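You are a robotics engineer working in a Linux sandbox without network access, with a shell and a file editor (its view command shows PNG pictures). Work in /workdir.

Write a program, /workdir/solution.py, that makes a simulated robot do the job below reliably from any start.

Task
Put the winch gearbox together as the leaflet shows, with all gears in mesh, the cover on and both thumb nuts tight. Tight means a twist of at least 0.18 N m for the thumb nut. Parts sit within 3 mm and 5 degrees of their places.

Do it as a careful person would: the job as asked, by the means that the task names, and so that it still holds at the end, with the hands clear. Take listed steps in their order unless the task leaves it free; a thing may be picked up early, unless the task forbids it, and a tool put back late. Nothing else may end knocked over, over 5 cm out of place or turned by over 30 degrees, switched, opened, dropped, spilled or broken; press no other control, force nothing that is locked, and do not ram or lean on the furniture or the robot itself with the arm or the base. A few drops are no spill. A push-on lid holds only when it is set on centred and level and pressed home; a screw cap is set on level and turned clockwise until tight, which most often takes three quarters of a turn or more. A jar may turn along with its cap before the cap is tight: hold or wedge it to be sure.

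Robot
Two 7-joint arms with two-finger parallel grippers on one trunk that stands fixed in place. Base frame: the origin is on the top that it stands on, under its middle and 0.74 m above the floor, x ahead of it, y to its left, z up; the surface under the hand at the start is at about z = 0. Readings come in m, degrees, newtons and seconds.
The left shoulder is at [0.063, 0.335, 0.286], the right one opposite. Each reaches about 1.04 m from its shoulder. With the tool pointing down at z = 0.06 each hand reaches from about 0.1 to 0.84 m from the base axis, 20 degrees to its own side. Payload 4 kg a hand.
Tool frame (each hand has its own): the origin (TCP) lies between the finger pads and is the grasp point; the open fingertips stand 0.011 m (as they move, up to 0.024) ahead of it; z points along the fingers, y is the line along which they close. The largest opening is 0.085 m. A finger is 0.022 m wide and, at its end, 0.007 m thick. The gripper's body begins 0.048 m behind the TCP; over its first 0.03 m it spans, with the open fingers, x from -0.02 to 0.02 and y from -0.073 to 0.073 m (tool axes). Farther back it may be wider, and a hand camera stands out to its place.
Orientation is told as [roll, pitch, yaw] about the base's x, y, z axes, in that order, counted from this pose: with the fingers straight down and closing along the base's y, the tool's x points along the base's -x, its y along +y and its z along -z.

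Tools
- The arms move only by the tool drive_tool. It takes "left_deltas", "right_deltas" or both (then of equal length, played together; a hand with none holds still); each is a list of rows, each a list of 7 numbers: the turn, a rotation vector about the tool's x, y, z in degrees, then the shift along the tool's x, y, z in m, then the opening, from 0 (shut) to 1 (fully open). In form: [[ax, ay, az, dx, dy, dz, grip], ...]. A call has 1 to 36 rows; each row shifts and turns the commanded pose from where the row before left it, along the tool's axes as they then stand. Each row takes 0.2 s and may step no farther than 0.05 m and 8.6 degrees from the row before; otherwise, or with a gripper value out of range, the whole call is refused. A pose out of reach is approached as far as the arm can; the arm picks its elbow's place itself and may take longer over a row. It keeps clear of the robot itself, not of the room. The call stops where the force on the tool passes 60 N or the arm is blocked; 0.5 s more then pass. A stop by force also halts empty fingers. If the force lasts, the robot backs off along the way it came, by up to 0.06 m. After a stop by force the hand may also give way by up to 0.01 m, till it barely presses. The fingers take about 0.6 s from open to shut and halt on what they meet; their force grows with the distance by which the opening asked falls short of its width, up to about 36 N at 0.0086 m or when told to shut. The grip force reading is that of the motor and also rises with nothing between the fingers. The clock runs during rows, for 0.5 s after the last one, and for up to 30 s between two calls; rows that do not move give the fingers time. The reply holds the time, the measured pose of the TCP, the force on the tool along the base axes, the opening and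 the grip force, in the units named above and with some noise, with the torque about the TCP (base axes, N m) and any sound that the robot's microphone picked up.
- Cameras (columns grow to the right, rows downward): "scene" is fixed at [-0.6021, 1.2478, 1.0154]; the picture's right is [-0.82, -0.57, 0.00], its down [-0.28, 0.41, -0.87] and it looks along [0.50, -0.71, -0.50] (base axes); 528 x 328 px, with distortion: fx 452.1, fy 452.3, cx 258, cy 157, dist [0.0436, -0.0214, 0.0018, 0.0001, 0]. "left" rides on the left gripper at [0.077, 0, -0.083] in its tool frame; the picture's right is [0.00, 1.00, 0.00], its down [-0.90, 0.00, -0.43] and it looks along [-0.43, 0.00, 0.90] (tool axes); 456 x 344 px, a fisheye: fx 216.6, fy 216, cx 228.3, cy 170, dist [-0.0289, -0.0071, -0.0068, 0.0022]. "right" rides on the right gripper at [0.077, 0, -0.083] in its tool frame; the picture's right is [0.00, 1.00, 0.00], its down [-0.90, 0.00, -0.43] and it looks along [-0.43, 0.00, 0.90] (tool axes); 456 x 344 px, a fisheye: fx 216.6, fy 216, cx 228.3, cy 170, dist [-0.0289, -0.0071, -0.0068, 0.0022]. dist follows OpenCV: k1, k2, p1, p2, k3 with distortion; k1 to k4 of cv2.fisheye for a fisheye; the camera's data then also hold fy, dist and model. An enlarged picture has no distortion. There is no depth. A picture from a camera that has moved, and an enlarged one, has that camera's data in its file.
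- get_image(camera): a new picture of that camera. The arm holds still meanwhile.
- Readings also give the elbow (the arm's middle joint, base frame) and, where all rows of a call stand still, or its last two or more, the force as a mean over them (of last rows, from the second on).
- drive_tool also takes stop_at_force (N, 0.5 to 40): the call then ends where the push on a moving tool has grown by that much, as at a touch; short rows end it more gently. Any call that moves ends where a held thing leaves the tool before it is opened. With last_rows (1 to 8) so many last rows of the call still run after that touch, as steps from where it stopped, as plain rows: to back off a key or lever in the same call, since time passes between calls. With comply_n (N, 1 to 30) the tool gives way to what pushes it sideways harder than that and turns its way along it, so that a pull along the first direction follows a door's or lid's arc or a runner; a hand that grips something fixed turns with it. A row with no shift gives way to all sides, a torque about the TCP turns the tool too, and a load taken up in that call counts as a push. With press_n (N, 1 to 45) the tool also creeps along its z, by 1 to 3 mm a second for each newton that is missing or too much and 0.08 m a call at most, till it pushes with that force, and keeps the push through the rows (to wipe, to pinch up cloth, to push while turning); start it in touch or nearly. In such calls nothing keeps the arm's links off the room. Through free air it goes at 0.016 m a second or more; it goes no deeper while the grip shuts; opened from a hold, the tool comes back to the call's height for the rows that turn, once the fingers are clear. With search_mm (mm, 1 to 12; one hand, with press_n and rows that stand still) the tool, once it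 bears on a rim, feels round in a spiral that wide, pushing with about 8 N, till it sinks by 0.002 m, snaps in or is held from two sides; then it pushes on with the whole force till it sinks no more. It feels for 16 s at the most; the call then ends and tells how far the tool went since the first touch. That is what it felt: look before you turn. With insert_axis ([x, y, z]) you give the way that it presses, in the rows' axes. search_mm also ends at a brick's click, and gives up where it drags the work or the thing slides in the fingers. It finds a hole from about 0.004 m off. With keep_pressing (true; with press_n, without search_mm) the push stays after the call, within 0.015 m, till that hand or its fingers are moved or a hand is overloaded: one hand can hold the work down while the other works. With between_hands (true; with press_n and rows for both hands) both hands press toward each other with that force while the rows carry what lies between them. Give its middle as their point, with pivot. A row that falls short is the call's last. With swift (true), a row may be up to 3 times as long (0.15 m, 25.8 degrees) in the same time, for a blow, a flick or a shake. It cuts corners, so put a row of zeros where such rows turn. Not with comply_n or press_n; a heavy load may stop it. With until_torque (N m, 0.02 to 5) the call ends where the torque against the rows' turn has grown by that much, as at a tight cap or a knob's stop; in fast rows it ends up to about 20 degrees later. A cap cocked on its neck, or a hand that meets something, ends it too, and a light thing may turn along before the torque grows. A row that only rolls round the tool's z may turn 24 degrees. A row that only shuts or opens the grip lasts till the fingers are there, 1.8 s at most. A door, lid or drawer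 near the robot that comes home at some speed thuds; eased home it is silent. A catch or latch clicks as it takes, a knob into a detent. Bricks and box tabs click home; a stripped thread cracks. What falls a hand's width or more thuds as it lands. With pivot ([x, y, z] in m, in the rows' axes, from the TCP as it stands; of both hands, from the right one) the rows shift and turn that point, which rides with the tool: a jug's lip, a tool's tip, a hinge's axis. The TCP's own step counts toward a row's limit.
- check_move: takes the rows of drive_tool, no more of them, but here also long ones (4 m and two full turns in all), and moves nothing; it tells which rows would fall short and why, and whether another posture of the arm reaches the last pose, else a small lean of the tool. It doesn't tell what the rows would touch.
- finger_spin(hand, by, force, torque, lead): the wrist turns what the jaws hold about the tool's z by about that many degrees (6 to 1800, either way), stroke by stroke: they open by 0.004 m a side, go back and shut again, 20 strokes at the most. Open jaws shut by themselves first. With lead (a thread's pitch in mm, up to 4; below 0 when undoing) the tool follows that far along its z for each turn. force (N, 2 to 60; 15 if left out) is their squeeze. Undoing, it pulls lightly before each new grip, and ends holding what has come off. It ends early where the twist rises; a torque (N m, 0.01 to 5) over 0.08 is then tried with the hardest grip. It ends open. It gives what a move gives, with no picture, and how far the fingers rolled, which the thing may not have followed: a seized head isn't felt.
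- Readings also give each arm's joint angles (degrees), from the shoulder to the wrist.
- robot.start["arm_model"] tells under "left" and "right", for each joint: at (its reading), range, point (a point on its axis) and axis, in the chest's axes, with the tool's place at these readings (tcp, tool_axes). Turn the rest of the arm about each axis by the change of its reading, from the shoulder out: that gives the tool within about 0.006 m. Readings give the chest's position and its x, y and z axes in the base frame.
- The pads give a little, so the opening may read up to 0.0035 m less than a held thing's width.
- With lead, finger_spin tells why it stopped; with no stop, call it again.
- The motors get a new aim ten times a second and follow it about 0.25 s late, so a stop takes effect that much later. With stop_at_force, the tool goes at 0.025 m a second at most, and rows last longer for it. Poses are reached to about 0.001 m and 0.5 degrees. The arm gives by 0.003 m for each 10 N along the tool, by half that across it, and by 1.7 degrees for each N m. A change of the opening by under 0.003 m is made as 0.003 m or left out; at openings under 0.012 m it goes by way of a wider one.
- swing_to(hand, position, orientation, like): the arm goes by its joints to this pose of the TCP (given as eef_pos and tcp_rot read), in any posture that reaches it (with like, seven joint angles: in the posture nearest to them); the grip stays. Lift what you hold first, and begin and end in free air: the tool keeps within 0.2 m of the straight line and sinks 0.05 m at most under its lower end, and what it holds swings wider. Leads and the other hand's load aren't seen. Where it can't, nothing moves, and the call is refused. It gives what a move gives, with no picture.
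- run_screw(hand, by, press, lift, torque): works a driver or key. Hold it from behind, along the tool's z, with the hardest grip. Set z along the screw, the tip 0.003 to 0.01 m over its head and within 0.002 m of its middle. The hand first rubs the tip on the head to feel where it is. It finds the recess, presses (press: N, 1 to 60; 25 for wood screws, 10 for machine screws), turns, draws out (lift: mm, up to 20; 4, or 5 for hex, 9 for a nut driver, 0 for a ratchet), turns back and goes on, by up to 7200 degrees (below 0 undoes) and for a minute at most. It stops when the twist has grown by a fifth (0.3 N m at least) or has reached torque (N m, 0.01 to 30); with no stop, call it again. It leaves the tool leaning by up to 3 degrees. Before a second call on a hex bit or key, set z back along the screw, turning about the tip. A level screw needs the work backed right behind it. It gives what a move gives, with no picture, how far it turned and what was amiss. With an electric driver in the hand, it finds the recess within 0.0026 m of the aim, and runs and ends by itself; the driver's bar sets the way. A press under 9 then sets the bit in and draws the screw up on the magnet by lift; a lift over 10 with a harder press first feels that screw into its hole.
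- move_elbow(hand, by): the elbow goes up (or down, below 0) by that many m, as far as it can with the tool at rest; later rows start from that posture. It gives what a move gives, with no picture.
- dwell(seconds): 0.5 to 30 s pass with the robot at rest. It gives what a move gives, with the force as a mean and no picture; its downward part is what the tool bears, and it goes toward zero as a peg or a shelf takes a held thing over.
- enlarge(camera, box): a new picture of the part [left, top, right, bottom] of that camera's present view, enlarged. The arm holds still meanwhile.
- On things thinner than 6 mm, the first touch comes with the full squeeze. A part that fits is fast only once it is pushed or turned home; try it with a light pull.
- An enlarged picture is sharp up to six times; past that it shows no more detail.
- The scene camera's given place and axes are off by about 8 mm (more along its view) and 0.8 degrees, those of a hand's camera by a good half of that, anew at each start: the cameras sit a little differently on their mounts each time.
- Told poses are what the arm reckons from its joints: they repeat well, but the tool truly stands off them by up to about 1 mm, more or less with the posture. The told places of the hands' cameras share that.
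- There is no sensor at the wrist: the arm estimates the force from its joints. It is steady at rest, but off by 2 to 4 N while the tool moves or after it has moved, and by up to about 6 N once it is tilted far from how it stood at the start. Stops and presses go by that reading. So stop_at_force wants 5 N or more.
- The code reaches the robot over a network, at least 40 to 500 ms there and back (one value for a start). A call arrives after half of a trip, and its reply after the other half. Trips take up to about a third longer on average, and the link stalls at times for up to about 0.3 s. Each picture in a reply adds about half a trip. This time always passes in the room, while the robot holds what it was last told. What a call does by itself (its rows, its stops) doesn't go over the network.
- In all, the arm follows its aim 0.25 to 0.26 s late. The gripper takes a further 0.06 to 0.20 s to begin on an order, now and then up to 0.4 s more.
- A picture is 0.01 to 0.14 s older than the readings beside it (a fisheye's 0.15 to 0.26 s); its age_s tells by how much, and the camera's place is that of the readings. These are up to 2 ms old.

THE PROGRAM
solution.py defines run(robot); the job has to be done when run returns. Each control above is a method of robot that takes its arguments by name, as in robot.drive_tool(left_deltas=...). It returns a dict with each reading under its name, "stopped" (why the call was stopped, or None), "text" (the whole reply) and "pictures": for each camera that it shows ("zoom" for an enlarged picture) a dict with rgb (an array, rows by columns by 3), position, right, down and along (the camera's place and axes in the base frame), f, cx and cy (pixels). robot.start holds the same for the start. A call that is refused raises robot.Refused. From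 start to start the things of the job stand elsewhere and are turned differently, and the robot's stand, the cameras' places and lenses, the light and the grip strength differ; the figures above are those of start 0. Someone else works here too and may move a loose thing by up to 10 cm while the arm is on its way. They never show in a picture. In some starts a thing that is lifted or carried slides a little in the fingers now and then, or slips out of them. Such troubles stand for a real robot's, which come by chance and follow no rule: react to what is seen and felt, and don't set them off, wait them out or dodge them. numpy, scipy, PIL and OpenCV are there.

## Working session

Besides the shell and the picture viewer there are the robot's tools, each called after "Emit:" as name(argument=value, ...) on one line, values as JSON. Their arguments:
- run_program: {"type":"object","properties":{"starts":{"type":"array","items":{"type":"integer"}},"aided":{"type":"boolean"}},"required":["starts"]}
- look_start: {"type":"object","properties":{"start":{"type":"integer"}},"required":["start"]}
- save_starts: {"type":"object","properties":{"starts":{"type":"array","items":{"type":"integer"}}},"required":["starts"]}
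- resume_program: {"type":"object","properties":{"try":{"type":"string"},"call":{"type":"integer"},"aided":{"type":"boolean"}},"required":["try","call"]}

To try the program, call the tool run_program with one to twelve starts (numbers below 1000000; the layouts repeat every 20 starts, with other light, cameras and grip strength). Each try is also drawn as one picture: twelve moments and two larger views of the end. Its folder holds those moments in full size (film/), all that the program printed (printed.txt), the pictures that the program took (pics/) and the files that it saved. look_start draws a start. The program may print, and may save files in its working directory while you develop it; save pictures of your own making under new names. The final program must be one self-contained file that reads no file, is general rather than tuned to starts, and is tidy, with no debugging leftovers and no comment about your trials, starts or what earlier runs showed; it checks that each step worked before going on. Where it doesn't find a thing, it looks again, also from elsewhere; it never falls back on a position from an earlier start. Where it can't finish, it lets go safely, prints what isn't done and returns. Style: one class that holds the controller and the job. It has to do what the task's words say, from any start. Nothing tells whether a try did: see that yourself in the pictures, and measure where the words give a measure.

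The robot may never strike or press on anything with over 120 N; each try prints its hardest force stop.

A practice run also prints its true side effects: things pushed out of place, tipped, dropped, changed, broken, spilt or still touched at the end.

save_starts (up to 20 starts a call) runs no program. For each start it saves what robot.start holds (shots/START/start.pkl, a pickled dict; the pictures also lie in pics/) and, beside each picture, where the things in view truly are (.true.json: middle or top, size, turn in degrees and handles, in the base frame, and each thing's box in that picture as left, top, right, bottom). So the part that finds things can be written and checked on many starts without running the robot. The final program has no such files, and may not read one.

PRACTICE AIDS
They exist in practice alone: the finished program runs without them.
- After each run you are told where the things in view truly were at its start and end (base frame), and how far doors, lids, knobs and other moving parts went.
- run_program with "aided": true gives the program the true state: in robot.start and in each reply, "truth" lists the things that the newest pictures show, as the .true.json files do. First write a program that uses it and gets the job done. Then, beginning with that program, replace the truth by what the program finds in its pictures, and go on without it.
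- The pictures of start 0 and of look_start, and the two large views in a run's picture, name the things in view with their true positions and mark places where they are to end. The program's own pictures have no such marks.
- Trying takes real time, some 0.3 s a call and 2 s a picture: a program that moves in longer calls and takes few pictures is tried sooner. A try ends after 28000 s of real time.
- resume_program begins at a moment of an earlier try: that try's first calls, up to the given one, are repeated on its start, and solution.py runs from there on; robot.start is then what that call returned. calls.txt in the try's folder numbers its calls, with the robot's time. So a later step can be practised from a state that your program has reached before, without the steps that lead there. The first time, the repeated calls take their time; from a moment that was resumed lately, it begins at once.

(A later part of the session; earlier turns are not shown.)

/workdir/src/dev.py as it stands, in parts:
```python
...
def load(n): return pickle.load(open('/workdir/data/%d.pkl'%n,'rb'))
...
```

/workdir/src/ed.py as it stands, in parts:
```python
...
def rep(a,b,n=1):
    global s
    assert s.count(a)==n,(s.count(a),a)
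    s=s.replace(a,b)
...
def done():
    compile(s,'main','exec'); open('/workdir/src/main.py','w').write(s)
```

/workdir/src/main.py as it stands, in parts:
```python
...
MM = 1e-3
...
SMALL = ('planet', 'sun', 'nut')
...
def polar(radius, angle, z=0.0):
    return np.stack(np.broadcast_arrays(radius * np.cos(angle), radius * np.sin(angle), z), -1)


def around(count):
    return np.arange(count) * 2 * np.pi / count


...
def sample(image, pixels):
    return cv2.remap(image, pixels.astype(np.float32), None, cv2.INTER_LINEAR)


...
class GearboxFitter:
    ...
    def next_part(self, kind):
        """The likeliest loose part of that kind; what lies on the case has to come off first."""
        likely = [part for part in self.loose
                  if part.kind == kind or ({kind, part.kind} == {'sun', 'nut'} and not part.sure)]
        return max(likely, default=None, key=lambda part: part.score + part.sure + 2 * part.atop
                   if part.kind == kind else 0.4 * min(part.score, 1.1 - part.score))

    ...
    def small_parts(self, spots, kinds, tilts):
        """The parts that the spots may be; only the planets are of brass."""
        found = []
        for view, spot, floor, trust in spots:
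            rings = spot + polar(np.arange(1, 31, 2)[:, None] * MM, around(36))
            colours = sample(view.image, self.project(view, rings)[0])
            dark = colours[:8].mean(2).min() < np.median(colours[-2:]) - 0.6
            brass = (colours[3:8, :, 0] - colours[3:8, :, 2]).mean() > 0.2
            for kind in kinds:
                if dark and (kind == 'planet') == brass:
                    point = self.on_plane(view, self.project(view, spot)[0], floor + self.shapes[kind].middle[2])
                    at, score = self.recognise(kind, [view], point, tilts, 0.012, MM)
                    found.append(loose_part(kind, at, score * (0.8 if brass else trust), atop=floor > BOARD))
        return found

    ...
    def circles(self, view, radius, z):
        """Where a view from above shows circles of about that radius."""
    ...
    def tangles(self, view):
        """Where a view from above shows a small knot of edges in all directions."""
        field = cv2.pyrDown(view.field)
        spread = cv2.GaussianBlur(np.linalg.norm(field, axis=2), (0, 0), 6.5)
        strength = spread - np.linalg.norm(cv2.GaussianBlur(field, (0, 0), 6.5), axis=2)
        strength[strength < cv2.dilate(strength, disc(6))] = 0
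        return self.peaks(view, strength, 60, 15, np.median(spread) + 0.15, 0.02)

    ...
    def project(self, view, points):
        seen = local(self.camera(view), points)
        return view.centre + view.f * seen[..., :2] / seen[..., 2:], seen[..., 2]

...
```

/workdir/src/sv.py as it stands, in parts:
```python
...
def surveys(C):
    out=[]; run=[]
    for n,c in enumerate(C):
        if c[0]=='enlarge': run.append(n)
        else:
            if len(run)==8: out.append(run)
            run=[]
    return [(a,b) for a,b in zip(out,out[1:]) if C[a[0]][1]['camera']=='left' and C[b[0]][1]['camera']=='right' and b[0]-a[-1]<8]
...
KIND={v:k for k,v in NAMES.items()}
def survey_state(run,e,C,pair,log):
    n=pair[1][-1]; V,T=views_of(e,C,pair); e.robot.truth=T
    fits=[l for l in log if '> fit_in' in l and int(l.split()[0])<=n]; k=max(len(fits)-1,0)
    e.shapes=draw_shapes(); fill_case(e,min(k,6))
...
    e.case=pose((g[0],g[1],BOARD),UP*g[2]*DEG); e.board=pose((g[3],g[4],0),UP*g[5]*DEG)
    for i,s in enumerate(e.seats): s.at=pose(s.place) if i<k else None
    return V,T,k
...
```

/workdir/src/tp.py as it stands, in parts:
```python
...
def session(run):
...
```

```bash
cd /workdir/src; ls; cat harness.py; cat mk.sh story.sh; cat tp.py sv.py w6.py
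```

```text
dev.py
e1.py
e2.py
e3.py
e4.py
e5.py
e6.py
e7.py
e8.py
ed.py
harness.py
main.py
main_v1.py
main_v2.py
main_v3.py
mk.sh
off.py
rp.py
story.sh
sv.py
t1.py
t10.py
t2.py
t3.py
t4.py
t5.py
t6.py
t7.py
t8.py
t9.py
tp.py
u1.py
u2.py
u3.py
u4.py
u5.py
u6.py
u7.py
v1.py
v2.py
v3.py
v4.py
v5.py
v6.py
v7.py
vis0.py
vis1.py
w1.py
w2.py
w3.py
w4.py
w5.py
w6.py
w7.py
w8.py
w9.py
x1.py
# ---- development harness (appended to main.py) ----
import os, sys, time, pickle, traceback, functools
cv2.setNumThreads(1)
OPT = dict(skip_tighten=True, replay=None, upto=0, stop_after=None, limit=7000)
#OPT#
NAMES = {'planet': 'planet gear', 'sun': 'sun gear', 'nut': 'thumb nut', 'ring': 'ring gear', 'cover': 'gear cover', 'case': 'winch gear case', 'board': 'winch board'}
LOG = Record(f=None, depth=0, clock=0.0, calls=0, t0=time.time(), real={})

def say(*a):
    if LOG.f:
        print('%4d %6.1f %4d %s%s' % (LOG.calls, LOG.clock, time.time() - LOG.t0, ' ' * LOG.depth, ' '.join(map(str, a))), file=LOG.f, flush=True)

def pack(reply):
    out = dict(reply)
    if out.get('pictures'):
        out['pictures'] = {k: {**p, 'rgb': cv2.imencode('.png', np.ascontiguousarray(p['rgb']), [cv2.IMWRITE_PNG_COMPRESSION, 1])[1].tobytes()} for k, p in out['pictures'].items()}
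    return out

def unpack(reply):
    out = dict(reply)
    if out.get('pictures'):
        out['pictures'] = {k: {**p, 'rgb': cv2.imdecode(np.frombuffer(p['rgb'], np.uint8), cv2.IMREAD_COLOR)} for k, p in out['pictures'].items()}
    return out

def stream(path):
    with open(path, 'rb') as f:
        while True:
            try:
                yield pickle.load(f)
            except EOFError:
                return

class EndOfTape(BaseException):
    pass

class Tape:
    """Records a live robot; may first replay an earlier record."""
    def __init__(s, live, out, replay=None, upto=0):
        s.live, s.out, s.upto = live, out and open(out, 'wb'), upto
        s.Refused = live.Refused if live else type('Refused', (Exception,), {})
        s.old = stream(replay) if replay else None
        s.start = unpack(next(s.old)[2]) if replay else live.start
        s.truth = list(s.start.get('truth') or [])
        s.hardest = 0
        s.keep('start', {}, s.start)
    def keep(s, name, kw, reply):
        if s.out:
            pickle.dump((name, kw, pack(reply)), s.out); s.out.flush()
    def __getattr__(s, name):
        def call(**kw):
            if s.live and time.time() - LOG.t0 > OPT['limit']:
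                raise EndOfTape()
            LOG.real[name] = LOG.real.get(name, 0) - time.time()
            if s.old and (LOG.calls < s.upto or not s.live):
                try:
                    was, _, reply = next(s.old)
                except StopIteration:
                    raise EndOfTape()
                if was != name:
                    say('TAPE MISMATCH', was, name); raise EndOfTape()
                reply = unpack(reply)
            else:
                try:
                    reply = getattr(s.live, name)(**kw)
                except s.Refused as e:
                    reply = {'refused': str(e)}
            LOG.calls += 1; LOG.real[name] += time.time()
            s.keep(name, kw, reply)
            if 'refused' in reply:
                say('REFUSED', name, reply['refused']); raise s.Refused(reply['refused'])
            LOG.clock = reply.get('clock', LOG.clock)
            if reply.get('truth'):
                s.truth = reply['truth']
            if name == 'check_move':
                if any('fall short' in k for k in reply):
                    say('- check_move:', ' '.join(reply['text'].split())[:230])
            elif name != 'enlarge':
                h = kw.get('hand') or ('left' if 'left_deltas' in kw else 'right')
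                extra = [l for l in reply['text'].split('\n') if l.strip() and not l.startswith(('stops so far', 'left_', 'right_', 'clock', 'chest', 'left joints', 'right joints'))]
                guards = {k: v for k, v in kw.items() if not k.endswith('deltas') and k != 'hand'}
                rows = kw.get(h + '_deltas', [])
                if extra or guards or (len(rows) == 1 and kw[h + '_deltas'][0][6] < 0.1) or OPT.get('verbose'):
                    say('-', name[:6], h[0], len(rows), guards or '', np.round(reply[h + '_eef_pos'], 4).tolist(), 'F', reply[h + '_wrist_force'], 'gap', reply[h + '_finger_gap'], reply[h + '_gripper_force'], ' | '.join(extra)[:300], np.round(reply[h + '_joint angles']).astype(int) if name == 'swing_to' else '')
            return reply
        return call

def brief(v):
    if isinstance(v, np.ndarray) and v.shape == (4, 4):
        down = v[2, 2] < -0.5
        w = v @ FLIP if down else v
        return '[%.4f %.4f %.4f %s%.1f t%.1f]' % (*v[:3, 3], 'az' if down else 'h', heading(w) / DEG, tilt(w) / DEG)
    if isinstance(v, Record):
        if hasattr(v, 'name'): return v.name
        if hasattr(v, 'kind'): return '%s%s s%.2f' % (v.kind, brief(v.at), getattr(v, 'score', 0))
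        if hasattr(v, 'tool'): return 'opt c%.1f %s' % (v.cost, brief(v.tool))
        return '.'
    if isinstance(v, (list, tuple)): return '(%s)' % ' '.join(map(brief, v)) if len(v) < 4 else '<%d>' % len(v)
    if isinstance(v, (float, np.floating)): return '%.4f' % v
    if isinstance(v, np.ndarray): return str(np.round(v, 4).tolist())
    return str(v)

class Dev(GearboxFitter):
    def versus(self, kind, at):
        T = [t for t in self.robot.truth if t['name'] == NAMES[kind]]
        if not T: return ''
        c = carry(at, self.shapes[kind].middle)
        t = min(T, key=lambda t: np.linalg.norm(np.array(t['centre']) - c))
        period = 360 / max(self.shapes[kind].teeth, 1) if kind != 'case' else 180
        return 'TRUE d%s dyaw %.1f tilt %s' % (np.round((c - t['centre']) * 1e3, 1).tolist(), wrap(heading(at) / DEG - t['yaw'], period), t['tilt'])
    def best(self, kind, guesses, views, span, slack, pivot=None):
        at, score = super().best(kind, guesses, views, span, slack, pivot)
        caller = sys._getframe(1)
        while caller.f_back and (caller.f_code.co_name in ('recognise', 'inner', 'both_faces') or caller.f_code.co_name.startswith('<')): caller = caller.f_back
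        who = caller.f_code.co_name
        if who not in ('small_parts', 'take_stock', 'find_case'):
            say('best', who, kind, brief(at), 's%.2f' % score, self.versus(kind, at))
        if OPT.get('hook'): OPT['hook'](self, who, kind, at, score, views)
        return at, score
    def take_stock(self, views, sought=None):
        super().take_stock(views, sought)
        say('case', brief(self.case), 'board', brief(self.board))
        for part in self.loose: say('loose', brief(part), self.versus(part.kind, part.at))
    def calibrate(self, hand):
        ok = super().calibrate(hand)
        say('mount', hand, np.round(self.mount[hand][:3, 3] * 1e3, 1), np.round(cv2.Rodrigues(self.mount[hand][:3, :3])[0].ravel() / DEG, 2), 'case', brief(self.case), self.versus('case', self.case))
        return ok
    def in_hand(self):
        ok = super().in_hand()
        if self.hold: say('hold', np.round(self.hold.at[:3, 3] * 1e3, 1), 'lean', np.round(lean(FLIP @ self.hold.at)[:2] / DEG, 1), 'h %.1f' % (heading(FLIP @ self.hold.at) / DEG))
        return ok
    def travel(self, hand, goal):
        ok = super().travel(hand, goal)
        if not ok: say('TRAVEL FAILED', hand, brief(goal), 'at', brief(self.tool(hand)), np.round(self.now[hand + '_joint angles']).tolist())
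        return ok
    def tighten(self, seat):
        if not OPT['skip_tighten']: super().tighten(seat)
    def nut_yaw(self, hand, label):
        tool = self.tool(hand); self.picture(hand, carry(tool, 0.02 * UP), 0.03)
        near = [t for t in self.robot.truth if t['name'] == 'thumb nut' and np.linalg.norm(t['centre'] - tool[:3, 3]) < 0.05]
        say('EXP', label, [(t['centre'][2], t['yaw']) for t in near], 'T', self.now[hand + '_torque'], 'yaw', self.now[hand + '_tcp_rot'][2], 'gap', self.now[hand + '_finger_gap'], self.now[hand + '_gripper_force'])
    def twist_home(self, hand):
        ok = super().twist_home(hand); self.nut_yaw(hand, 'home %s' % ok); return ok
    def press_round(self, hand, start):
        ok = super().press_round(hand, start); self.fingers(hand, 0.036); self.nut_yaw(hand, 'pressed %s' % ok); return ok
    def topple(self, seat):
        """test only: tip a part over, so that the recovery gets exercised"""
        rng = np.random.default_rng(int(abs(self.case[0, 3] * 1e7)) + self.seats.index(seat))
        hand, part = self.find_part(seat, dict.fromkeys(SIDE, 0))
        if tilt(part.at) > 60 * DEG: return
        plain = self.grasps
        self.grasps = lambda part: [o for o in plain(part) if 25 * DEG < tilt(FLIP @ np.linalg.inv(o.tool) @ part.at) < 55 * DEG]
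        ok = self.pick_up(hand, part); del self.grasps
        if not ok: return
        over_case = rng.random() < 0.25
        options = []
        for _ in range(400):
            spot = carry(self.case, [*rng.uniform(-0.05, 0.05, 2), 0]) if over_case else carry(self.board, [rng.uniform(-0.1, 0.1), rng.uniform(-0.3, 0.3), 0])
            if not over_case and np.linalg.norm((spot - self.case[:3, 3])[:2]) < 0.12: continue
            tool = spin(rng.uniform(0, 6.28)) @ np.linalg.inv(self.hold.at)
            way = lean(tool @ FLIP); far = rng.uniform(35, 58) * DEG
            tool = pose(turn=-unit(way) * (np.linalg.norm(way) + far)) @ tool
            tool[:3, 3] = [*spot[:2], 0]
            tool[2, 3] = max(0.125 if over_case else 0.1, 0.095 - carry(tool, self.hull(0.06))[:, 2].min())
            options.append(Record(cost=(58 * DEG - far) / (4 * DEG) + 3 * rng.random(), gap=0.06, tool=tool))
        plan = self.choose(hand, options)
        if not plan or not self.travel(hand, plan.tool):
            if self.holding(): self.set_down()
            else: self.survey()
            return
        say('TOPPLE', seat.kind, 'over case' if over_case else '', brief(self.tool(hand) @ self.hold.at))
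        self.let_go(hand, 0.06); self.survey()
    def fit_in(self, seat):
        if seat.name in OPT.get('topple', ()): self.topple(seat)
        super().fit_in(seat)
        if OPT['stop_after'] == seat.name: raise RuntimeError('dev stop')

def traced(name):
    plain = getattr(Dev, name)
    def inner(self, *a, **k):
        say('>', name, *map(brief, a)); LOG.depth += 1
        try:
            out = plain(self, *a, **k)
        finally:
            LOG.depth -= 1
        if out is not None: say('<', name, brief(out))
        return out
    setattr(Dev, name, inner)

for _n in 'prepare fit_in pick_up insert come_over seated inspect set_down tighten twist_home clear_hands survey find_case find_board calibrate examine choose let_go'.split():
    if hasattr(Dev, _n): traced(_n)

def run(robot):
    tag = os.path.basename(os.getcwd())
    LOG.f = open('log.txt', 'w')
    say('cwd', os.getcwd())
    try:
        Dev(Tape(robot, 'tape.pkl', OPT['replay'], OPT['upto'])).work()
    except EndOfTape:
        say('TIME LIMIT'); print('dev time limit')
    except Exception:
        say(traceback.format_exc()); print(traceback.format_exc()[-600:])
    import resource
    say('END real %.0f s cpu %.0f s mem %d MB' % (time.time() - LOG.t0, time.process_time(), resource.getrusage(resource.RUSAGE_SELF).ru_maxrss / 1024), {k: int(v) for k, v in LOG.real.items()})
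#!/bin/bash
# usage: mk.sh "OPT.update(...)"
cd /workdir/src
{ echo "import os; os.environ['OPENBLAS_NUM_THREADS']='1'"; cat main.py; echo; echo; sed "s|^#OPT#|${1:-pass}|" harness.py; } > /workdir/solution.py
python3 -c "import ast;ast.parse(open('/workdir/solution.py').read())" && echo built
#!/bin/bash
# usage: story.sh run from to
awk -v a=$2 -v b=$3 '$1>=a && $1<=b' /workdir/runs/$1/log.txt | grep -E "TOPPLE|> (survey|set_down|fit_in|pick_up|insert)|< (pick_up|seated|examine|choose|come_over False)|TRAVEL|left the|slid|thud|stopped|best (pick_up|in_hand)|REFUSED" | sed -E 's/^ *([0-9]+) +[0-9.]+ +[0-9]+ +/\1 /; s/; the commanded.*//' | cut -c1-${4:-170}
# offline tape tools
import os; os.environ['OPENBLAS_NUM_THREADS']='1'
import sys,time,re
src=open('/workdir/src/main.py').read()+'\n'+open('/workdir/src/harness.py').read()
exec(compile(src,'prog','exec'))
from dev import sheet,rgb_of
def calls(run):
    return list(stream('/workdir/runs/%s/tape.pkl'%run))
def mounts(run):
    out={}
    for l in open('/workdir/runs/%s/log.txt'%run):
        m=re.search(r'mount (\w+) \[(.*?)\] \[(.*?)\]',l)
        if m: out[m[1]]=pose(np.array(m[2].split(),float)*MM,np.array(m[3].split(),float)*DEG)
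    return out
class Still:
    """a robot that serves one recorded picture"""
    def __init__(s,start): s.start=start; s.truth=[]
    def enlarge(s,**k): s.truth=s.reply.get('truth',[]); return s.reply
def session(run):
    C=calls(run); r=Still(unpack(C[0][2])); e=Dev(r); e.mount=mounts(run)
    def view(n):
        assert C[n][0]=='enlarge',C[n][0]
        k=n
        while 'left_eef_pos' not in C[k][2]: k-=1
        e.now=dict(C[k][2]); r.reply=unpack(C[n][2]); h=C[n][1]['camera']
        v=e.look(h,carry(e.tool(h),0.05*UP),0.03); v.truth=r.truth; v.tool=e.tool(h); v.gap=e.now[h+'_finger_gap']
        return v
    return e,C,view
def true_pose(e,v,kind,near):
    t=min([t for t in v.truth if t['name']==NAMES[kind]],key=lambda t:np.linalg.norm(t['centre']-near))
    return pose(t['centre'],UP*t['yaw']*DEG)@pose(-e.shapes[kind].middle),t
def overlay(e,view,items,scale=1.,text=''):
    im=cv2.resize(rgb_of(view),None,fx=scale,fy=scale,interpolation=cv2.INTER_CUBIC if scale>=1 else cv2.INTER_AREA)
    for kind,at in items:
        for u in e.edges(kind,at,view)[1]:
            x,y=np.round((u+.5)*scale-.5).astype(int)
            if 0<=x<im.shape[1] and 0<=y<im.shape[0]: im[y:y+2,x:x+2]=(255,0,255) if kind!='cover' else (255,255,0)
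    cv2.putText(im,text,(3,12),0,0.42,(0,255,255))
    return im
def fill_case(e,upto):
    """add the seated parts' solids to the case, as the program has them"""
    e.shapes['case'].solids=draw_shapes()['case'].solids
    for seat in e.seats[:upto]:
        at=pose(seat.place,UP*np.pi/2); solids=e.shapes[seat.kind].solids.copy()
        solids[:,:2]=carry(at,solids[:,:3]*[1,1,0])[:,:2]; solids[:,4:]+=seat.place[2]
        e.shapes['case'].solids=np.vstack([e.shapes['case'].solids,solids])
# re-run every survey of given runs offline, and the examines that follow; report against truth
from tp import *
def surveys(C):
    out=[]; run=[]
    for n,c in enumerate(C):
        if c[0]=='enlarge': run.append(n)
        else:
            if len(run)==8: out.append(run)
            run=[]
    return [(a,b) for a,b in zip(out,out[1:]) if C[a[0]][1]['camera']=='left' and C[b[0]][1]['camera']=='right' and b[0]-a[-1]<8]
def views_of(e,C,pair):
    V=[]; T=[]
    for part in pair:
        h=C[part[0]][1]['camera']; k=part[0]
        while 'left_eef_pos' not in C[k][2]: k-=1
        R=[unpack(C[n][2]) for n in part]; T+=sum([r.get('truth',[]) for r in R],[])
        V.append(e.mosaic(h,[r['pictures']['zoom'] for r in R],C[k][2][h+'_eef_pos'][1]))
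    U=[]
    for t in T:
        if not any(t['name']==u['name'] and np.linalg.norm(np.subtract(t['centre'],u['centre']))<0.004 for u in U): U.append(t)
    return V,U
KIND={v:k for k,v in NAMES.items()}
def survey_state(run,e,C,pair,log):
    n=pair[1][-1]; V,T=views_of(e,C,pair); e.robot.truth=T
    fits=[l for l in log if '> fit_in' in l and int(l.split()[0])<=n]; k=max(len(fits)-1,0)
    e.shapes=draw_shapes(); fill_case(e,min(k,6))
    m=re.search(r'case \[(\S+) (\S+) \S+ h(\S+) .*board \[(\S+) (\S+) \S+ h(\S+)',[l for l in log if '] board [' in l and int(l.split()[0])>=n][0]); g=list(map(float,m.groups()))
    e.case=pose((g[0],g[1],BOARD),UP*g[2]*DEG); e.board=pose((g[3],g[4],0),UP*g[5]*DEG)
    for i,s in enumerate(e.seats): s.at=pose(s.place) if i<k else None
    return V,T,k
def logof(run): return open('/workdir/runs/%s/log.txt'%run).read().split('\n')
# re-run every survey of given runs offline, and the examines that follow; report against truth
from tp import *
def surveys(C):
    out=[]; run=[]
    for n,c in enumerate(C):
        if c[0]=='enlarge': run.append(n)
        else:
            if len(run)==8: out.append(run)
            run=[]
    return [(a,b) for a,b in zip(out,out[1:]) if C[a[0]][1]['camera']=='left' and C[b[0]][1]['camera']=='right' and b[0]-a[-1]<8]
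def views_of(e,C,pair):
    V=[]; T=[]
    for part in pair:
        h=C[part[0]][1]['camera']; k=part[0]
        while 'left_eef_pos' not in C[k][2]: k-=1
        R=[unpack(C[n][2]) for n in part]; T+=sum([r.get('truth',[]) for r in R],[])
        V.append(e.mosaic(h,[r['pictures']['zoom'] for r in R],C[k][2][h+'_eef_pos'][1]))
    U=[]
    for t in T:
        if not any(t['name']==u['name'] and np.linalg.norm(np.subtract(t['centre'],u['centre']))<0.004 for u in U): U.append(t)
    return V,U
KIND={v:k for k,v in NAMES.items()}
sought=sys.argv[1]=='1'
for run in sys.argv[2:]:
    e,C,view=session(run); log=open('/workdir/runs/%s/log.txt'%run).read().split('\n')
    for pair in surveys(C):
        n=pair[1][-1]; V,T=views_of(e,C,pair); e.robot.truth=T
        fits=[l for l in log if '> fit_in' in l and int(l.split()[0])<=n]; k=max(len(fits)-1,0)
        e.shapes=draw_shapes(); fill_case(e,min(k,6))
        m=re.search(r'case \[(\S+) (\S+) \S+ h(\S+) .*board \[(\S+) (\S+) \S+ h(\S+)',[l for l in log if '] board [' in l and int(l.split()[0])>=n][0]); g=list(map(float,m.groups()))
        e.case=pose((g[0],g[1],BOARD),UP*g[2]*DEG); e.board=pose((g[3],g[4],0),UP*g[5]*DEG)
        for i,s in enumerate(e.seats): s.at=pose(s.place) if i<k else None
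        t=time.time(); GearboxFitter.take_stock(e,V,e.seats[k].kind if sought else None); dt=time.time()-t
        left=[t for t in T if KIND.get(t['name']) in SMALL and not any(np.linalg.norm(carry(e.case,s.place)[:2]-t['centre'][:2])<0.004 for s in e.seats[:k])]
        out=[]
        for p in e.loose:
            if p.kind not in SMALL: continue
            m=carry(p.at,e.shapes[p.kind].middle); near=[t for t in left if np.linalg.norm((m-t['centre'])[:2])<0.02]
            if near: tr=near[0]; left.remove(tr); out.append('%s%s%s %.2f%s'%('^'*int(p.atop),p.kind,'' if KIND[tr['name']]==p.kind else '!WRONG',p.score,' t%d/%d'%(tilt(p.at)/DEG,tr['tilt']) if tr['tilt'] else ''))
            else: out.append('%sJ%s%.2f'%('^'*int(p.atop),p.kind[0],p.score))
        print(run,n,e.seats[k].name,'%.0fs'%dt,', '.join(out),'MISSED' if left else '',[(t['name'],t['centre'],t['tilt']) for t in left] or '',flush=True)
```

```bash
cd /workdir/src; cat w7.py w9.py t6.py t8.py ed.py; ls ../runs | tr '\n' ' '
```

```text
# re-run every examine of given runs offline; report against truth
from tp import *
KIND={v:k for k,v in NAMES.items()}
for run in sys.argv[1:]:
    e,C,view=session(run); log=open('/workdir/runs/%s/log.txt'%run).read().split('\n'); out=[]
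    for i,l in enumerate(log):
        m=re.search(r'> examine (\w+) (\w+)\[(\S+) (\S+) (\S+) (h|az)(\S+) t(\S+)\] s(\S+)',l)
        if not m or m[2] not in SMALL: continue
        n0=int(l.split()[0]); end=next(x for x in log[i:] if '< examine' in x); n1=int(end.split()[0])
        ns=[n for n in range(n0+1,n1+1) if C[n][0]=='enlarge']
        k=max(len([x for x in log[:i] if '> fit_in' in x])-1,0)
        g=list(map(float,re.search(r'case \[(\S+) (\S+) \S+ h(\S+) .*board \[(\S+) (\S+) \S+ h(\S+)',[x for x in log[:i] if '] board [' in x][-1]).groups()))
        e.case=pose((g[0],g[1],BOARD),UP*g[2]*DEG); e.board=pose((g[3],g[4],0),UP*g[5]*DEG)
        for j,s in enumerate(e.seats): s.at=pose(s.place) if j<k else None
        V=[view(n) for n in ns]; T=[t for v in V for t in v.truth if KIND.get(t['name']) in SMALL]; it=iter(V)
        e2=Dev.__new__(Dev); e2.__dict__.update(e.__dict__); e2.look_over=lambda *a:None; e2.look=lambda *a:next(it); e2.claim=lambda *a:None
        at=pose(list(map(float,m.group(3,4,5))))
        if m[6]=='az': at=at@FLIP
        part=loose_part(m[2],at,float(m[9])); t=time.time()
        ok=GearboxFitter.examine(e2,m[1],part); dt=time.time()-t
        c=carry(part.at,e.shapes[part.kind].middle); near=[t for t in T if np.linalg.norm((c-t['centre'])[:2])<0.02]
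        if ok and near:
            tr=near[0]; d=np.linalg.norm(c-tr['centre'])/MM; bad=KIND[tr['name']]!=part.kind or d>3.5 or abs(tilt(part.at)/DEG-tr['tilt'])>5
            out.append('%s%.2f'%(part.kind[0],part.score)+(' t%d/%d'%(tilt(part.at)/DEG,tr['tilt']) if tr['tilt']>40 else '')+(' BAD(%d %s d%.0f t%d/%d)'%(n0,tr['name'],d,tilt(part.at)/DEG,tr['tilt']) if bad else ''))
        elif ok: out.append('JUNK-ACCEPTED(%d %s %.2f)'%(n0,part.kind,part.score))
        else: out.append('x' if not near else 'REJECTED(%d %s t%d)'%(n0,near[0]['name'],near[0]['tilt']))
    print(run,', '.join(out),flush=True)
from sv import *
ims=[]
for run,idx in (('024_start90',(0,1)),('024_start96',(0,-2)),('021_start69',(0,))):
    e,C,view=session(run); S=surveys(C)
    for i in idx:
        V,T,k=survey_state(run,e,C,S[i],logof(run)); GearboxFitter.take_stock(e,V)
        for t in T:
            if t['name']!='planet gear' or t['centre'][2]>0.04: continue
            v=V[0 if t['centre'][1]>-0.05 else 1]; spots=e.tangles(v)+e.circles(v,0.0137,0.025)
            spot=min(spots,key=lambda s:np.linalg.norm((s-t['centre'])[:2]))
            rings = spot + polar(np.arange(1, 31, 2)[:, None] * MM, around(36)); colours = sample(v.image, e.project(v, rings)[0])
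            alone = sample(np.float32(e.bare), e.cells(spot + polar(0.033, around(24)))[None]).mean()
            print(run,i,t['centre'],'off %.1f'%(np.linalg.norm((spot-t['centre'])[:2])/MM),'dark %.2f'%(np.median(colours[-2:])-colours[:8].mean(2).min()),'brass %.2f'%(colours[3:8, :, 0] - colours[3:8, :, 2]).mean(),'bg %.2f'%np.median(colours[-2:,:,0]-colours[-2:,:,2]),'alone %.2f'%alone)
            x,y=e.project(v,np.array(t['centre']))[0].astype(int); im=rgb_of(v)[max(y-60,0):y+60,max(x-60,0):x+60]; im=cv2.resize(im,(300,300),interpolation=cv2.INTER_CUBIC); cv2.putText(im,'%s %d %s'%(run[-2:],i,t['centre'][:2]),(3,12),0,0.42,(0,255,255)); ims.append(im)
sheet(ims,4)
from off import *
M=pickle.load(open('/workdir/data/mounts.pkl','rb'))
ims=[]
for n in map(int,sys.argv[1:]):
    L=load(n); e=fresh(); t=time.time()
    V=[e.mosaic(h,[l['pic'] for l in L if l['tag']=='tile' and l['hand']==h],y) for h,y in(('left',.2),('right',-.32))]
    t1=time.time(); ok=1; t2=time.time()
    T=LAY[n-20]; c=[t for t in T if t['name']=='winch gear case'][0]['centre']
    0 and print(n,'case',ok,np.round((e.case[:2,3]-c[:2])/MM),round(heading(e.case)/DEG),round(max(e.score('case',e.case,[v]) for v in V),2),end=' ')
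    e.mount={h:M[n,h] for h in SIDE}; e.case=pose((*c[:2],BOARD)); ok=e.find_board(V); t3=time.time()
    0 and print('board',ok,np.round((e.board[:2,3]-c[:2])/MM+[30,0],1),round(heading(e.board)/DEG,1),round(e.score('board',e.board,V),2),end=' ')
    e.take_stock(V); print(n,'%.1fs'%(time.time()-t3),end='')
    out=[]; left=[t for t in T if KIND.get(t['name']) in SMALL+('ring','cover')]
    for p in e.loose:
        m=carry(p.at,e.shapes[p.kind].middle); tr=min(T,key=lambda t:np.linalg.norm(m-t['centre'])); d=np.linalg.norm(m-tr['centre'])
        if d<0.02 and tr in left: left.remove(tr); (d>0.007 or p.score<0.5 or KIND[tr['name']]!=p.kind) and out.append('%s%s %.2f %dmm%s'%(p.kind,'' if KIND[tr['name']]==p.kind else '!WRONG',p.score,d/MM,' t%d/%d'%(tilt(p.at)/DEG,tr['tilt']) if tr['tilt'] else ''))
        else: out.append('J%.2f'%p.score+('(%.2f %.2f)'%tuple(m[:2]) if p.score>.33 else ''))
    print('    ',', '.join(out),'MISSED' if left else '',[(t['name'],t['centre'],t['tilt']) for t in left] or '')
    if len(ims)<6:
        ims+=[overlay(e,v,[(p.kind,p.at) for p in e.loose]+[('case',e.case),('board',e.board)],0.42) for v in V]
        ims.append(cv2.cvtColor(np.uint8(np.clip(128+e.room*3000,0,255)*((e.room>0)*.5+.5))[::-1,::-1],cv2.COLOR_GRAY2BGR))
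sheet(ims,3)
from off import *
class Fake:
    start=START
    def check_move(s,**k):
        for r in list(k.values())[0]: assert len(r)==7
        return {}
def put(e,h,tool):
    from scipy.spatial.transform import Rotation as R
    e.now=dict(e.now); e.now[h+'_eef_pos']=tool[:3,3]; e.now[h+'_tcp_rot']=R.from_matrix(tool[:3,:3]@np.diag([-1,1,-1])).as_euler('xyz',degrees=True)
    assert np.allclose(e.tool(h),tool,atol=1e-6)
for n in map(int,sys.argv[1:]):
    e=GearboxFitter(Fake()); T=LAY[n]; c=[t for t in T if t['name']=='winch gear case'][0]['centre']
    e.case=pose((*c[:2],BOARD)); e.board=pose((c[0]-.03,c[1],0))
    for t in T:
        k=KIND.get(t['name'])
        if k in SMALL+('ring','cover'):
            p=np.array(t['centre']); q=local(e.board,p); out=np.array([np.sign(q[0]),0,0]) if abs(q[0])-.135>abs(q[1])-.37 else np.array([0,np.sign(q[1]),0])
            at=pose(p,np.cross(UP,out)*t['tilt']*DEG)@spin(t['yaw']*DEG)@pose(-e.shapes[k].middle)
            e.loose.append(loose_part(k,at,1,True))
    for seat in e.seats:
        part=e.next_part(seat.kind); t0=time.time(); ef={h:e.effort(h,part,seat) for h in SIDE}; h=min(ef,key=ef.get); t1=time.time()
        put(e,h,pointing_down((.3,SIDE[h]*.2,.23),0))
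        g=e.choose(h,e.grasps(part),part); t2=time.time(); e.forget(part)
        if not g: print(n,seat.name,'NO GRASP',ef); continue
        e.hold=Record(hand=h,kind=part.kind,grip=g.grip,at=np.linalg.inv(g.tool)@part.at); put(e,h,pose(.13*UP)@g.tool)
        s='%d %-6s (%.2f %.2f) t%d %s eff %.1f/%.1f cost %.1f+%.1f+%.1f lean %d tau %d wind %d w%d'%(n,seat.kind,*part.at[:2,3],tilt(part.at)/DEG,h[0],ef['left'],ef['right'],g.cost,e.strain(h,g.tool),e.crowding(g.tool,g.gap,part),tilt(g.tool@FLIP)/DEG,tilt(FLIP@e.hold.at)/DEG,e.wind(h,g.tool)/DEG,g.grip[1]/MM)
        if e.held_square():
            p=e.choose(h,[Record(cost=0,gap=g.grip[1]+.007,tool=e.setting(seat,a),azimuth=a) for a in around(36)])
            s+=' | put '+('NONE' if not p else '%.1f+%.1f az %d'%(e.strain(h,p.tool),e.crowding(p.tool,p.gap,None),p.azimuth/DEG))
        else:
            p=e.choose(h,e.standings(g.grip[1]+.012,[]))
            s+=' | down '+('NONE' if not p else '%.1f+%.1f+%.1f (%.2f %.2f) lean %d rest %d drop %.1f'%(p.cost,e.strain(h,p.tool),e.crowding(p.tool,p.gap,None),*p.tool[:2,3],tilt(p.tool@FLIP)/DEG,tilt(p.tool@e.hold.at)/DEG,p.drop/MM))
        if len(sys.argv)<4 or g.cost>0.5 or 'NONE' in s or e.crowding(g.tool,g.gap,part)>2: print(s,'%.1f %.1f %.1fs'%(t1-t0,t2-t1,time.time()-t2))
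        seat.at=pose(seat.place,UP*(np.pi/2)); solids=e.shapes[seat.kind].solids.copy(); solids[:,:2]=carry(seat.at,solids[:,:3]*[1,1,0])[:,:2]; solids[:,4:]+=seat.place[2]; e.shapes['case'].solids=np.vstack([e.shapes['case'].solids,solids])
s=open('/workdir/src/main.py').read()
def rep(a,b,n=1):
    global s
    assert s.count(a)==n,(s.count(a),a)
    s=s.replace(a,b)
def block(start,end,new):
    global s
    assert s.count(start)==1,(s.count(start),start)
    i=s.index(start); j=s.index(end,i)
    s=s[:i]+new+s[j:]
def done():
    compile(s,'main','exec'); open('/workdir/src/main.py','w').write(s)
002_start1 003_start1 004_start1 005_start1 006_start1 007_start1 008_start1 009_start1 010_start1 011_start1 012_start1 013_start20 013_start36 013_start38 014_start1 015_start20 015_start21 015_start22 015_start23 015_start24 015_start25 015_start26 015_start27 015_start28 015_start29 015_start30 015_start31 016_start32 016_start33 016_start34 016_start35 016_start36 016_start37 016_start39 017_start20 017_start21 017_start22 017_start29 018_start21 018_start29 019_start40 019_start42 019_start43 019_start46 019_start48 019_start50 019_start51 019_start55 019_start56 019_start57 019_start58 019_start59 020_start51 020_start58 020_start59 021_start59 021_start61 021_start64 021_start65 021_start66 021_start67 021_start68 021_start69 021_start72 021_start73 021_start74 021_start78 022_start66 023_start66 024_start81 024_start83 024_start85 024_start86 024_start87 024_start90 024_start91 024_start93 024_start95 024_start96 024_start97 024_start98 
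```

```bash
cd /workdir/src; cat > b1.py <<'EOF'
# collect colour rings at spots for true small parts and junk, over recorded surveys
from sv import *
out=[]
for run in sys.argv[2:]:
    try:
        e,C,view=session(run); S=surveys(C); log=logof(run)
    except Exception as x: print(run,'skip',x); continue
    for i,pair in enumerate(S[:3]):
        try: V,T,k=survey_state(run,e,C,pair,log)
        except Exception as x: print(run,i,'skip',repr(x)); continue
        for vi,v in enumerate(V):
            for spot in e.tangles(v)+e.circles(v,0.0137,0.025):
                rings = spot + polar(np.arange(1, 31, 2)[:, None] * MM, around(36)); colours = sample(v.image, e.project(v, rings)[0])
                near=[t for t in T if KIND.get(t['name']) in SMALL and np.linalg.norm((spot-t['centre'])[:2])<0.012]
                out.append(dict(run=run,i=i,vi=vi,spot=spot,colours=colours,t=near[0] if near else None,oncase=np.linalg.norm((spot-e.case[:3,3])[:2])<0.11))
    print(run,len(out),flush=True)
pickle.dump(out,open(sys.argv[1],'wb'))
EOF
cd /workdir/src; (python3 b1.py /workdir/tmp/b1a.pkl $(ls ../runs | grep -E "^(019|021)_") > /workdir/tmp/b1a.txt 2>&1 &); python3 b1.py /workdir/tmp/b1b.pkl $(ls ../runs | grep -E "^(015|016|024)_") > /workdir/tmp/b1b.txt 2>&1; sleep 20; tail -3 /workdir/tmp/b1a.txt /workdir/tmp/b1b.txt; grep -c skip /workdir/tmp/b1?.txt
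```

```text
/workdir/tmp/b1a.txt:0
/workdir/tmp/b1b.txt:19tail: option used in invalid context -- 3
```

```bash
cd /workdir/src; for f in /workdir/tmp/b1a.txt /workdir/tmp/b1b.txt; do tail -n 4 $f | cut -c1-200; done; grep skip /workdir/tmp/b1b.txt | head -3; cat > b2.py <<'EOF'
import pickle,numpy as np
D=pickle.load(open('/workdir/tmp/b1a.pkl','rb'))+pickle.load(open('/workdir/tmp/b1b.pkl','rb'))
def feats(c):
    t=c[...,0]-c[...,2]
    bg=np.median(t[-2:])
    return dict(mean=t[3:8].mean(),q80=np.percentile(t[:10],80),q90=np.percentile(t[:10],90),q70=np.percentile(t[:10],70),bg=bg,rel80=np.percentile(t[:10],80)-bg,q80s=np.percentile(t[:7],80),q90s=np.percentile(t[:7],90),
      dark=np.median(c[-2:]) - c[:8].mean(2).min())
G={}
for d in D:
    if d['oncase']: continue
    k=d['t']['name'] if d['t'] else 'junk'
    G.setdefault(k,[]).append((feats(d['colours']),d))
for f in ('mean','q70','q80','q90','q80s','q90s','bg','rel80','dark'):
    print(f)
    for k,v in G.items():
        x=np.array([a[f] for a,_ in v]); print('   %-12s n%5d'%(k,len(x)),np.round(np.percentile(x,[0,1,5,25,50,75,95,99,100]),2))
EOF
python3 b2.py
```

```text
021_start72 3451
021_start73 3534
021_start74 3600
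021_start78 3800
024_start95 2051
024_start96 2273
024_start97 2474
024_start98 2684
015_start20 skip [Errno 2] No such file or directory: '/workdir/runs/015_start20/tape.pkl'
015_start21 skip [Errno 2] No such file or directory: '/workdir/runs/015_start21/tape.pkl'
015_start22 skip [Errno 2] No such file or directory: '/workdir/runs/015_start22/tape.pkl'
mean
   planet gear  n  402 [0.07 0.21 0.34 0.51 0.8  0.92 1.02 1.09 1.13]
   sun gear     n  111 [-0.19 -0.19 -0.17 -0.08 -0.04 -0.01  0.03  0.09  0.12]
   junk         n 4573 [-0.64 -0.49 -0.33 -0.09  0.01  0.16  0.46  0.98  1.3 ]
   thumb nut    n  375 [-0.22 -0.17 -0.13 -0.05 -0.01  0.02  0.06  0.11  0.13]
q70
   planet gear  n  402 [0.28 0.39 0.59 0.81 0.91 0.99 1.12 1.24 1.3 ]
   sun gear     n  111 [-0.18 -0.18 -0.16 -0.07 -0.03 -0.    0.04  0.1   0.31]
   junk         n 4573 [-0.73 -0.31 -0.19 -0.06  0.03  0.16  1.02  1.16  1.32]
   thumb nut    n  375 [-0.2  -0.14 -0.1  -0.02  0.02  0.05  0.09  0.13  0.16]
q80
   planet gear  n  402 [0.51 0.65 0.79 0.92 1.01 1.11 1.24 1.33 1.39]
   sun gear     n  111 [-0.17 -0.17 -0.15 -0.06 -0.02  0.01  0.05  0.11  0.39]
   junk         n 4573 [-0.32 -0.24 -0.16 -0.04  0.06  0.34  1.07  1.2   1.33]
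   thumb nut    n  375 [-0.18 -0.13 -0.09 -0.01  0.02  0.06  0.11  0.14  0.17]
q90
   planet gear  n  402 [0.75 0.86 0.93 1.03 1.13 1.24 1.37 1.43 1.54]
   sun gear     n  111 [-0.16 -0.15 -0.14 -0.04 -0.    0.02  0.08  0.12  0.51]
   junk         n 4573 [-0.31 -0.23 -0.15 -0.02  0.1   0.67  1.13  1.26  1.4 ]
   thumb nut    n  375 [-0.15 -0.12 -0.07  0.    0.04  0.07  0.12  0.15  0.18]
q80s
   planet gear  n  402 [0.49 0.71 0.83 0.96 1.04 1.16 1.31 1.37 1.46]
   sun gear     n  111 [-0.17 -0.17 -0.15 -0.06 -0.02  0.01  0.05  0.11  0.35]
   junk         n 4573 [-0.77 -0.38 -0.19 -0.04  0.07  0.28  1.07  1.2   1.33]
   thumb nut    n  375 [-0.17 -0.13 -0.08 -0.01  0.03  0.06  0.11  0.14  0.17]
q90s
   planet gear  n  402 [0.74 0.88 0.94 1.05 1.19 1.28 1.41 1.46 1.59]
   sun gear     n  111 [-0.15 -0.15 -0.13 -0.04 -0.01  0.02  0.07  0.12  0.41]
   junk         n 4573 [-0.32 -0.24 -0.15 -0.03  0.1   0.5   1.12  1.23  1.37]
   thumb nut    n  375 [-0.14 -0.12 -0.06  0.01  0.04  0.07  0.12  0.15  0.18]
bg
   planet gear  n  402 [-0.29 -0.28 -0.23 -0.14 -0.1  -0.06 -0.03  0.    0.05]
   sun gear     n  111 [-0.24 -0.23 -0.22 -0.13 -0.09 -0.06 -0.02  0.05  0.06]
   junk         n 4573 [-0.84 -0.72 -0.28 -0.11 -0.05  0.06  0.18  1.03  1.28]
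   thumb nut    n  375 [-0.3  -0.25 -0.21 -0.12 -0.08 -0.05 -0.01  0.03  0.04]
rel80
   planet gear  n  402 [0.54 0.89 0.96 1.04 1.09 1.21 1.34 1.4  1.43]
   sun gear     n  111 [0.02 0.04 0.05 0.06 0.06 0.08 0.09 0.15 0.43]
   junk         n 4573 [-0.36 -0.02 -0.    0.01  0.07  0.32  1.01  1.25  1.32]
   thumb nut    n  375 [0.   0.05 0.08 0.09 0.11 0.12 0.14 0.16 0.16]
dark
   planet gear  n  402 [0.98 1.04 1.17 1.29 1.46 1.7  1.98 4.18 4.68]
   sun gear     n  111 [1.12 1.33 1.58 1.7  1.81 1.93 2.04 2.07 4.67]
   junk         n 4573 [-0.41  0.11  0.28  0.5   0.77  1.29  4.63  5.2   5.57]
   thumb nut    n  375 [1.26 1.36 1.53 1.7  1.79 1.86 2.02 4.55 4.88]
```

```bash
cd /workdir/src; python3 - <<'EOF'
from ed import *
rep("""            brass = (colours[3:8, :, 0] - colours[3:8, :, 2]).mean() > 0.2
""","""            brass = np.percentile(colours[:7, :, 0] - colours[:7, :, 2], 85) > 0.45
""")
rep("""        likely = [part for part in self.loose
                  if part.kind == kind or ({kind, part.kind} == {'sun', 'nut'} and not part.sure)]
""","""        likely = [part for part in self.loose
                  if part.kind == kind or (kind in SMALL and part.kind in SMALL and not part.sure)]
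""")
done()
EOF
./story.sh 024_start87 0 2000 150 | awk '/TOPPLE/{p=1} p' | head -120
```

```text
176 TOPPLE planet over case [0.3255 -0.1621 0.1134 h-52.0 t86.2]
178 > survey
204 < examine True
204 > pick_up right planet[0.3138 -0.1093 0.0677 az20.3 t0.6] s0.71
205 < choose opt c16.0 [0.3176 -0.1085 0.0767 az10.1 t40.1]
207 best pick_up planet [0.3144 -0.1090 0.0679 az20.7 t0.6] s0.51 TRUE d[0.4, -1.2, 0.4] dyaw 5.8 tilt 180
208 - drive_ r 14 {'stop_at_force': 8} [0.3284, -0.1055, 0.0893] F [1.0, 0.4, 5.3] gap 0.0559 0.0 stopped in row 10 (right hand): the force on the too
210 < pick_up False
215 < examine True
215 > pick_up left planet[0.3160 -0.1082 0.0670 az-3.7 t0.1] s0.74
215 < pick_up False
220 < examine True
220 > pick_up right planet[0.3138 -0.1090 0.0676 az20.3 t0.4] s0.72
221 < choose opt c16.0 [0.3176 -0.1083 0.0767 az10.1 t40.1]
223 best pick_up planet [0.3145 -0.1091 0.0678 az20.6 t0.4] s0.50 TRUE d[0.5, -1.2, 0.3] dyaw 6.9 tilt 180
224 - drive_ r 14 {'stop_at_force': 8} [0.3266, -0.1065, 0.089] F [0.5, -1.0, 2.9] gap 0.0556 0.3 stopped in row 11 (right hand): the force on the too
226 < pick_up False
231 < examine True
231 > pick_up left planet[0.3159 -0.1082 0.0678 az20.3 t0.4] s0.73
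231 < pick_up False
236 < examine True
236 > pick_up right planet[0.3139 -0.1093 0.0675 az-4.0 t1.9] s0.61
237 < choose opt c15.8 [0.3186 -0.1076 0.0781 az15.3 t39.5]
239 best pick_up planet [0.3139 -0.1090 0.0678 az-3.2 t1.9] s0.36 TRUE d[0.1, -1.4, 0.3] dyaw 2.7 tilt 180
239 > survey
260 < pick_up False
264 < examine False
264 > survey planet
290 < examine True
290 > pick_up left planet[0.3161 -0.1078 0.0674 az-3.7 t0.4] s0.73
291 < choose opt c15.0 [0.3260 -0.1005 0.0739 az36.3 t40.4]
293 best pick_up planet [0.3160 -0.1070 0.0676 az-3.6 t0.4] s0.43 TRUE d[2.0, 1.0, 0.1] dyaw 6.3 tilt 180
297 < pick_up False
302 < examine True
302 > pick_up right planet[0.3141 -0.1091 0.0676 az20.1 t0.3] s0.72
303 < choose opt c15.2 [0.3218 -0.1062 0.0755 az20.0 t40.2]
305 best pick_up planet [0.3147 -0.1087 0.0680 az20.2 t0.3] s0.53 TRUE d[-0.3, -0.7, 0.5] dyaw 1.7 tilt 180
306 - drive_ r 14 {'stop_at_force': 8} [0.3318, -0.1022, 0.0888] F [1.7, 0.3, 3.1] gap 0.0559 0.1 stopped in row 10 (right hand): the force on the too
308 < pick_up False
313 < examine True
313 > pick_up left planet[0.3160 -0.1080 0.0677 az-124.0 t0.5] s0.71
314 < choose opt c15.0 [0.3259 -0.1008 0.0742 az36.1 t40.5]
316 best pick_up planet [0.3160 -0.1072 0.0678 az-123.8 t0.5] s0.41 TRUE d[1.9, 0.8, 0.3] dyaw -11.8 tilt 180
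320 < pick_up False
325 < examine True
325 > pick_up right planet[0.3142 -0.1090 0.0683 az-4.2 t1.6] s0.59
326 < choose opt c16.0 [0.3177 -0.1078 0.0773 az15.3 t39.4]
328 best pick_up planet [0.3150 -0.1086 0.0682 az-3.9 t1.6] s0.40 TRUE d[0.2, -1.9, 0.7] dyaw -8.2 tilt 180
328 > survey
350 < pick_up False
354 < examine True
354 > pick_up left planet[0.3163 -0.1080 0.0682 az19.6 t0.1] s0.73
355 < choose opt c15.9 [0.3223 -0.1070 0.0799 az9.6 t40.1]
357 best pick_up planet [0.3162 -0.1072 0.0679 az19.8 t0.1] s0.54 TRUE d[1.2, -0.2, 0.4] dyaw 5.7 tilt 180
358 - drive_ l 14 {'stop_at_force': 8} [0.3295, -0.106, 0.0892] F [-1.1, -0.4, 1.5] gap 0.0564 0.0 stopped in row 12 (left hand): the force on the too
360 < pick_up False
365 < examine True
365 > pick_up right planet[0.3143 -0.1089 0.0677 az19.7 t0.5] s0.70
365 < pick_up False
370 < examine True
370 > pick_up left planet[0.3162 -0.1079 0.0678 az-124.3 t0.2] s0.72
371 < choose opt c15.0 [0.3262 -0.1008 0.0743 az35.7 t40.2]
373 best pick_up planet [0.3163 -0.1068 0.0677 az-124.2 t0.2] s0.43 TRUE d[1.3, 0.1, 0.2] dyaw -1.6 tilt 180
377 < pick_up False
```

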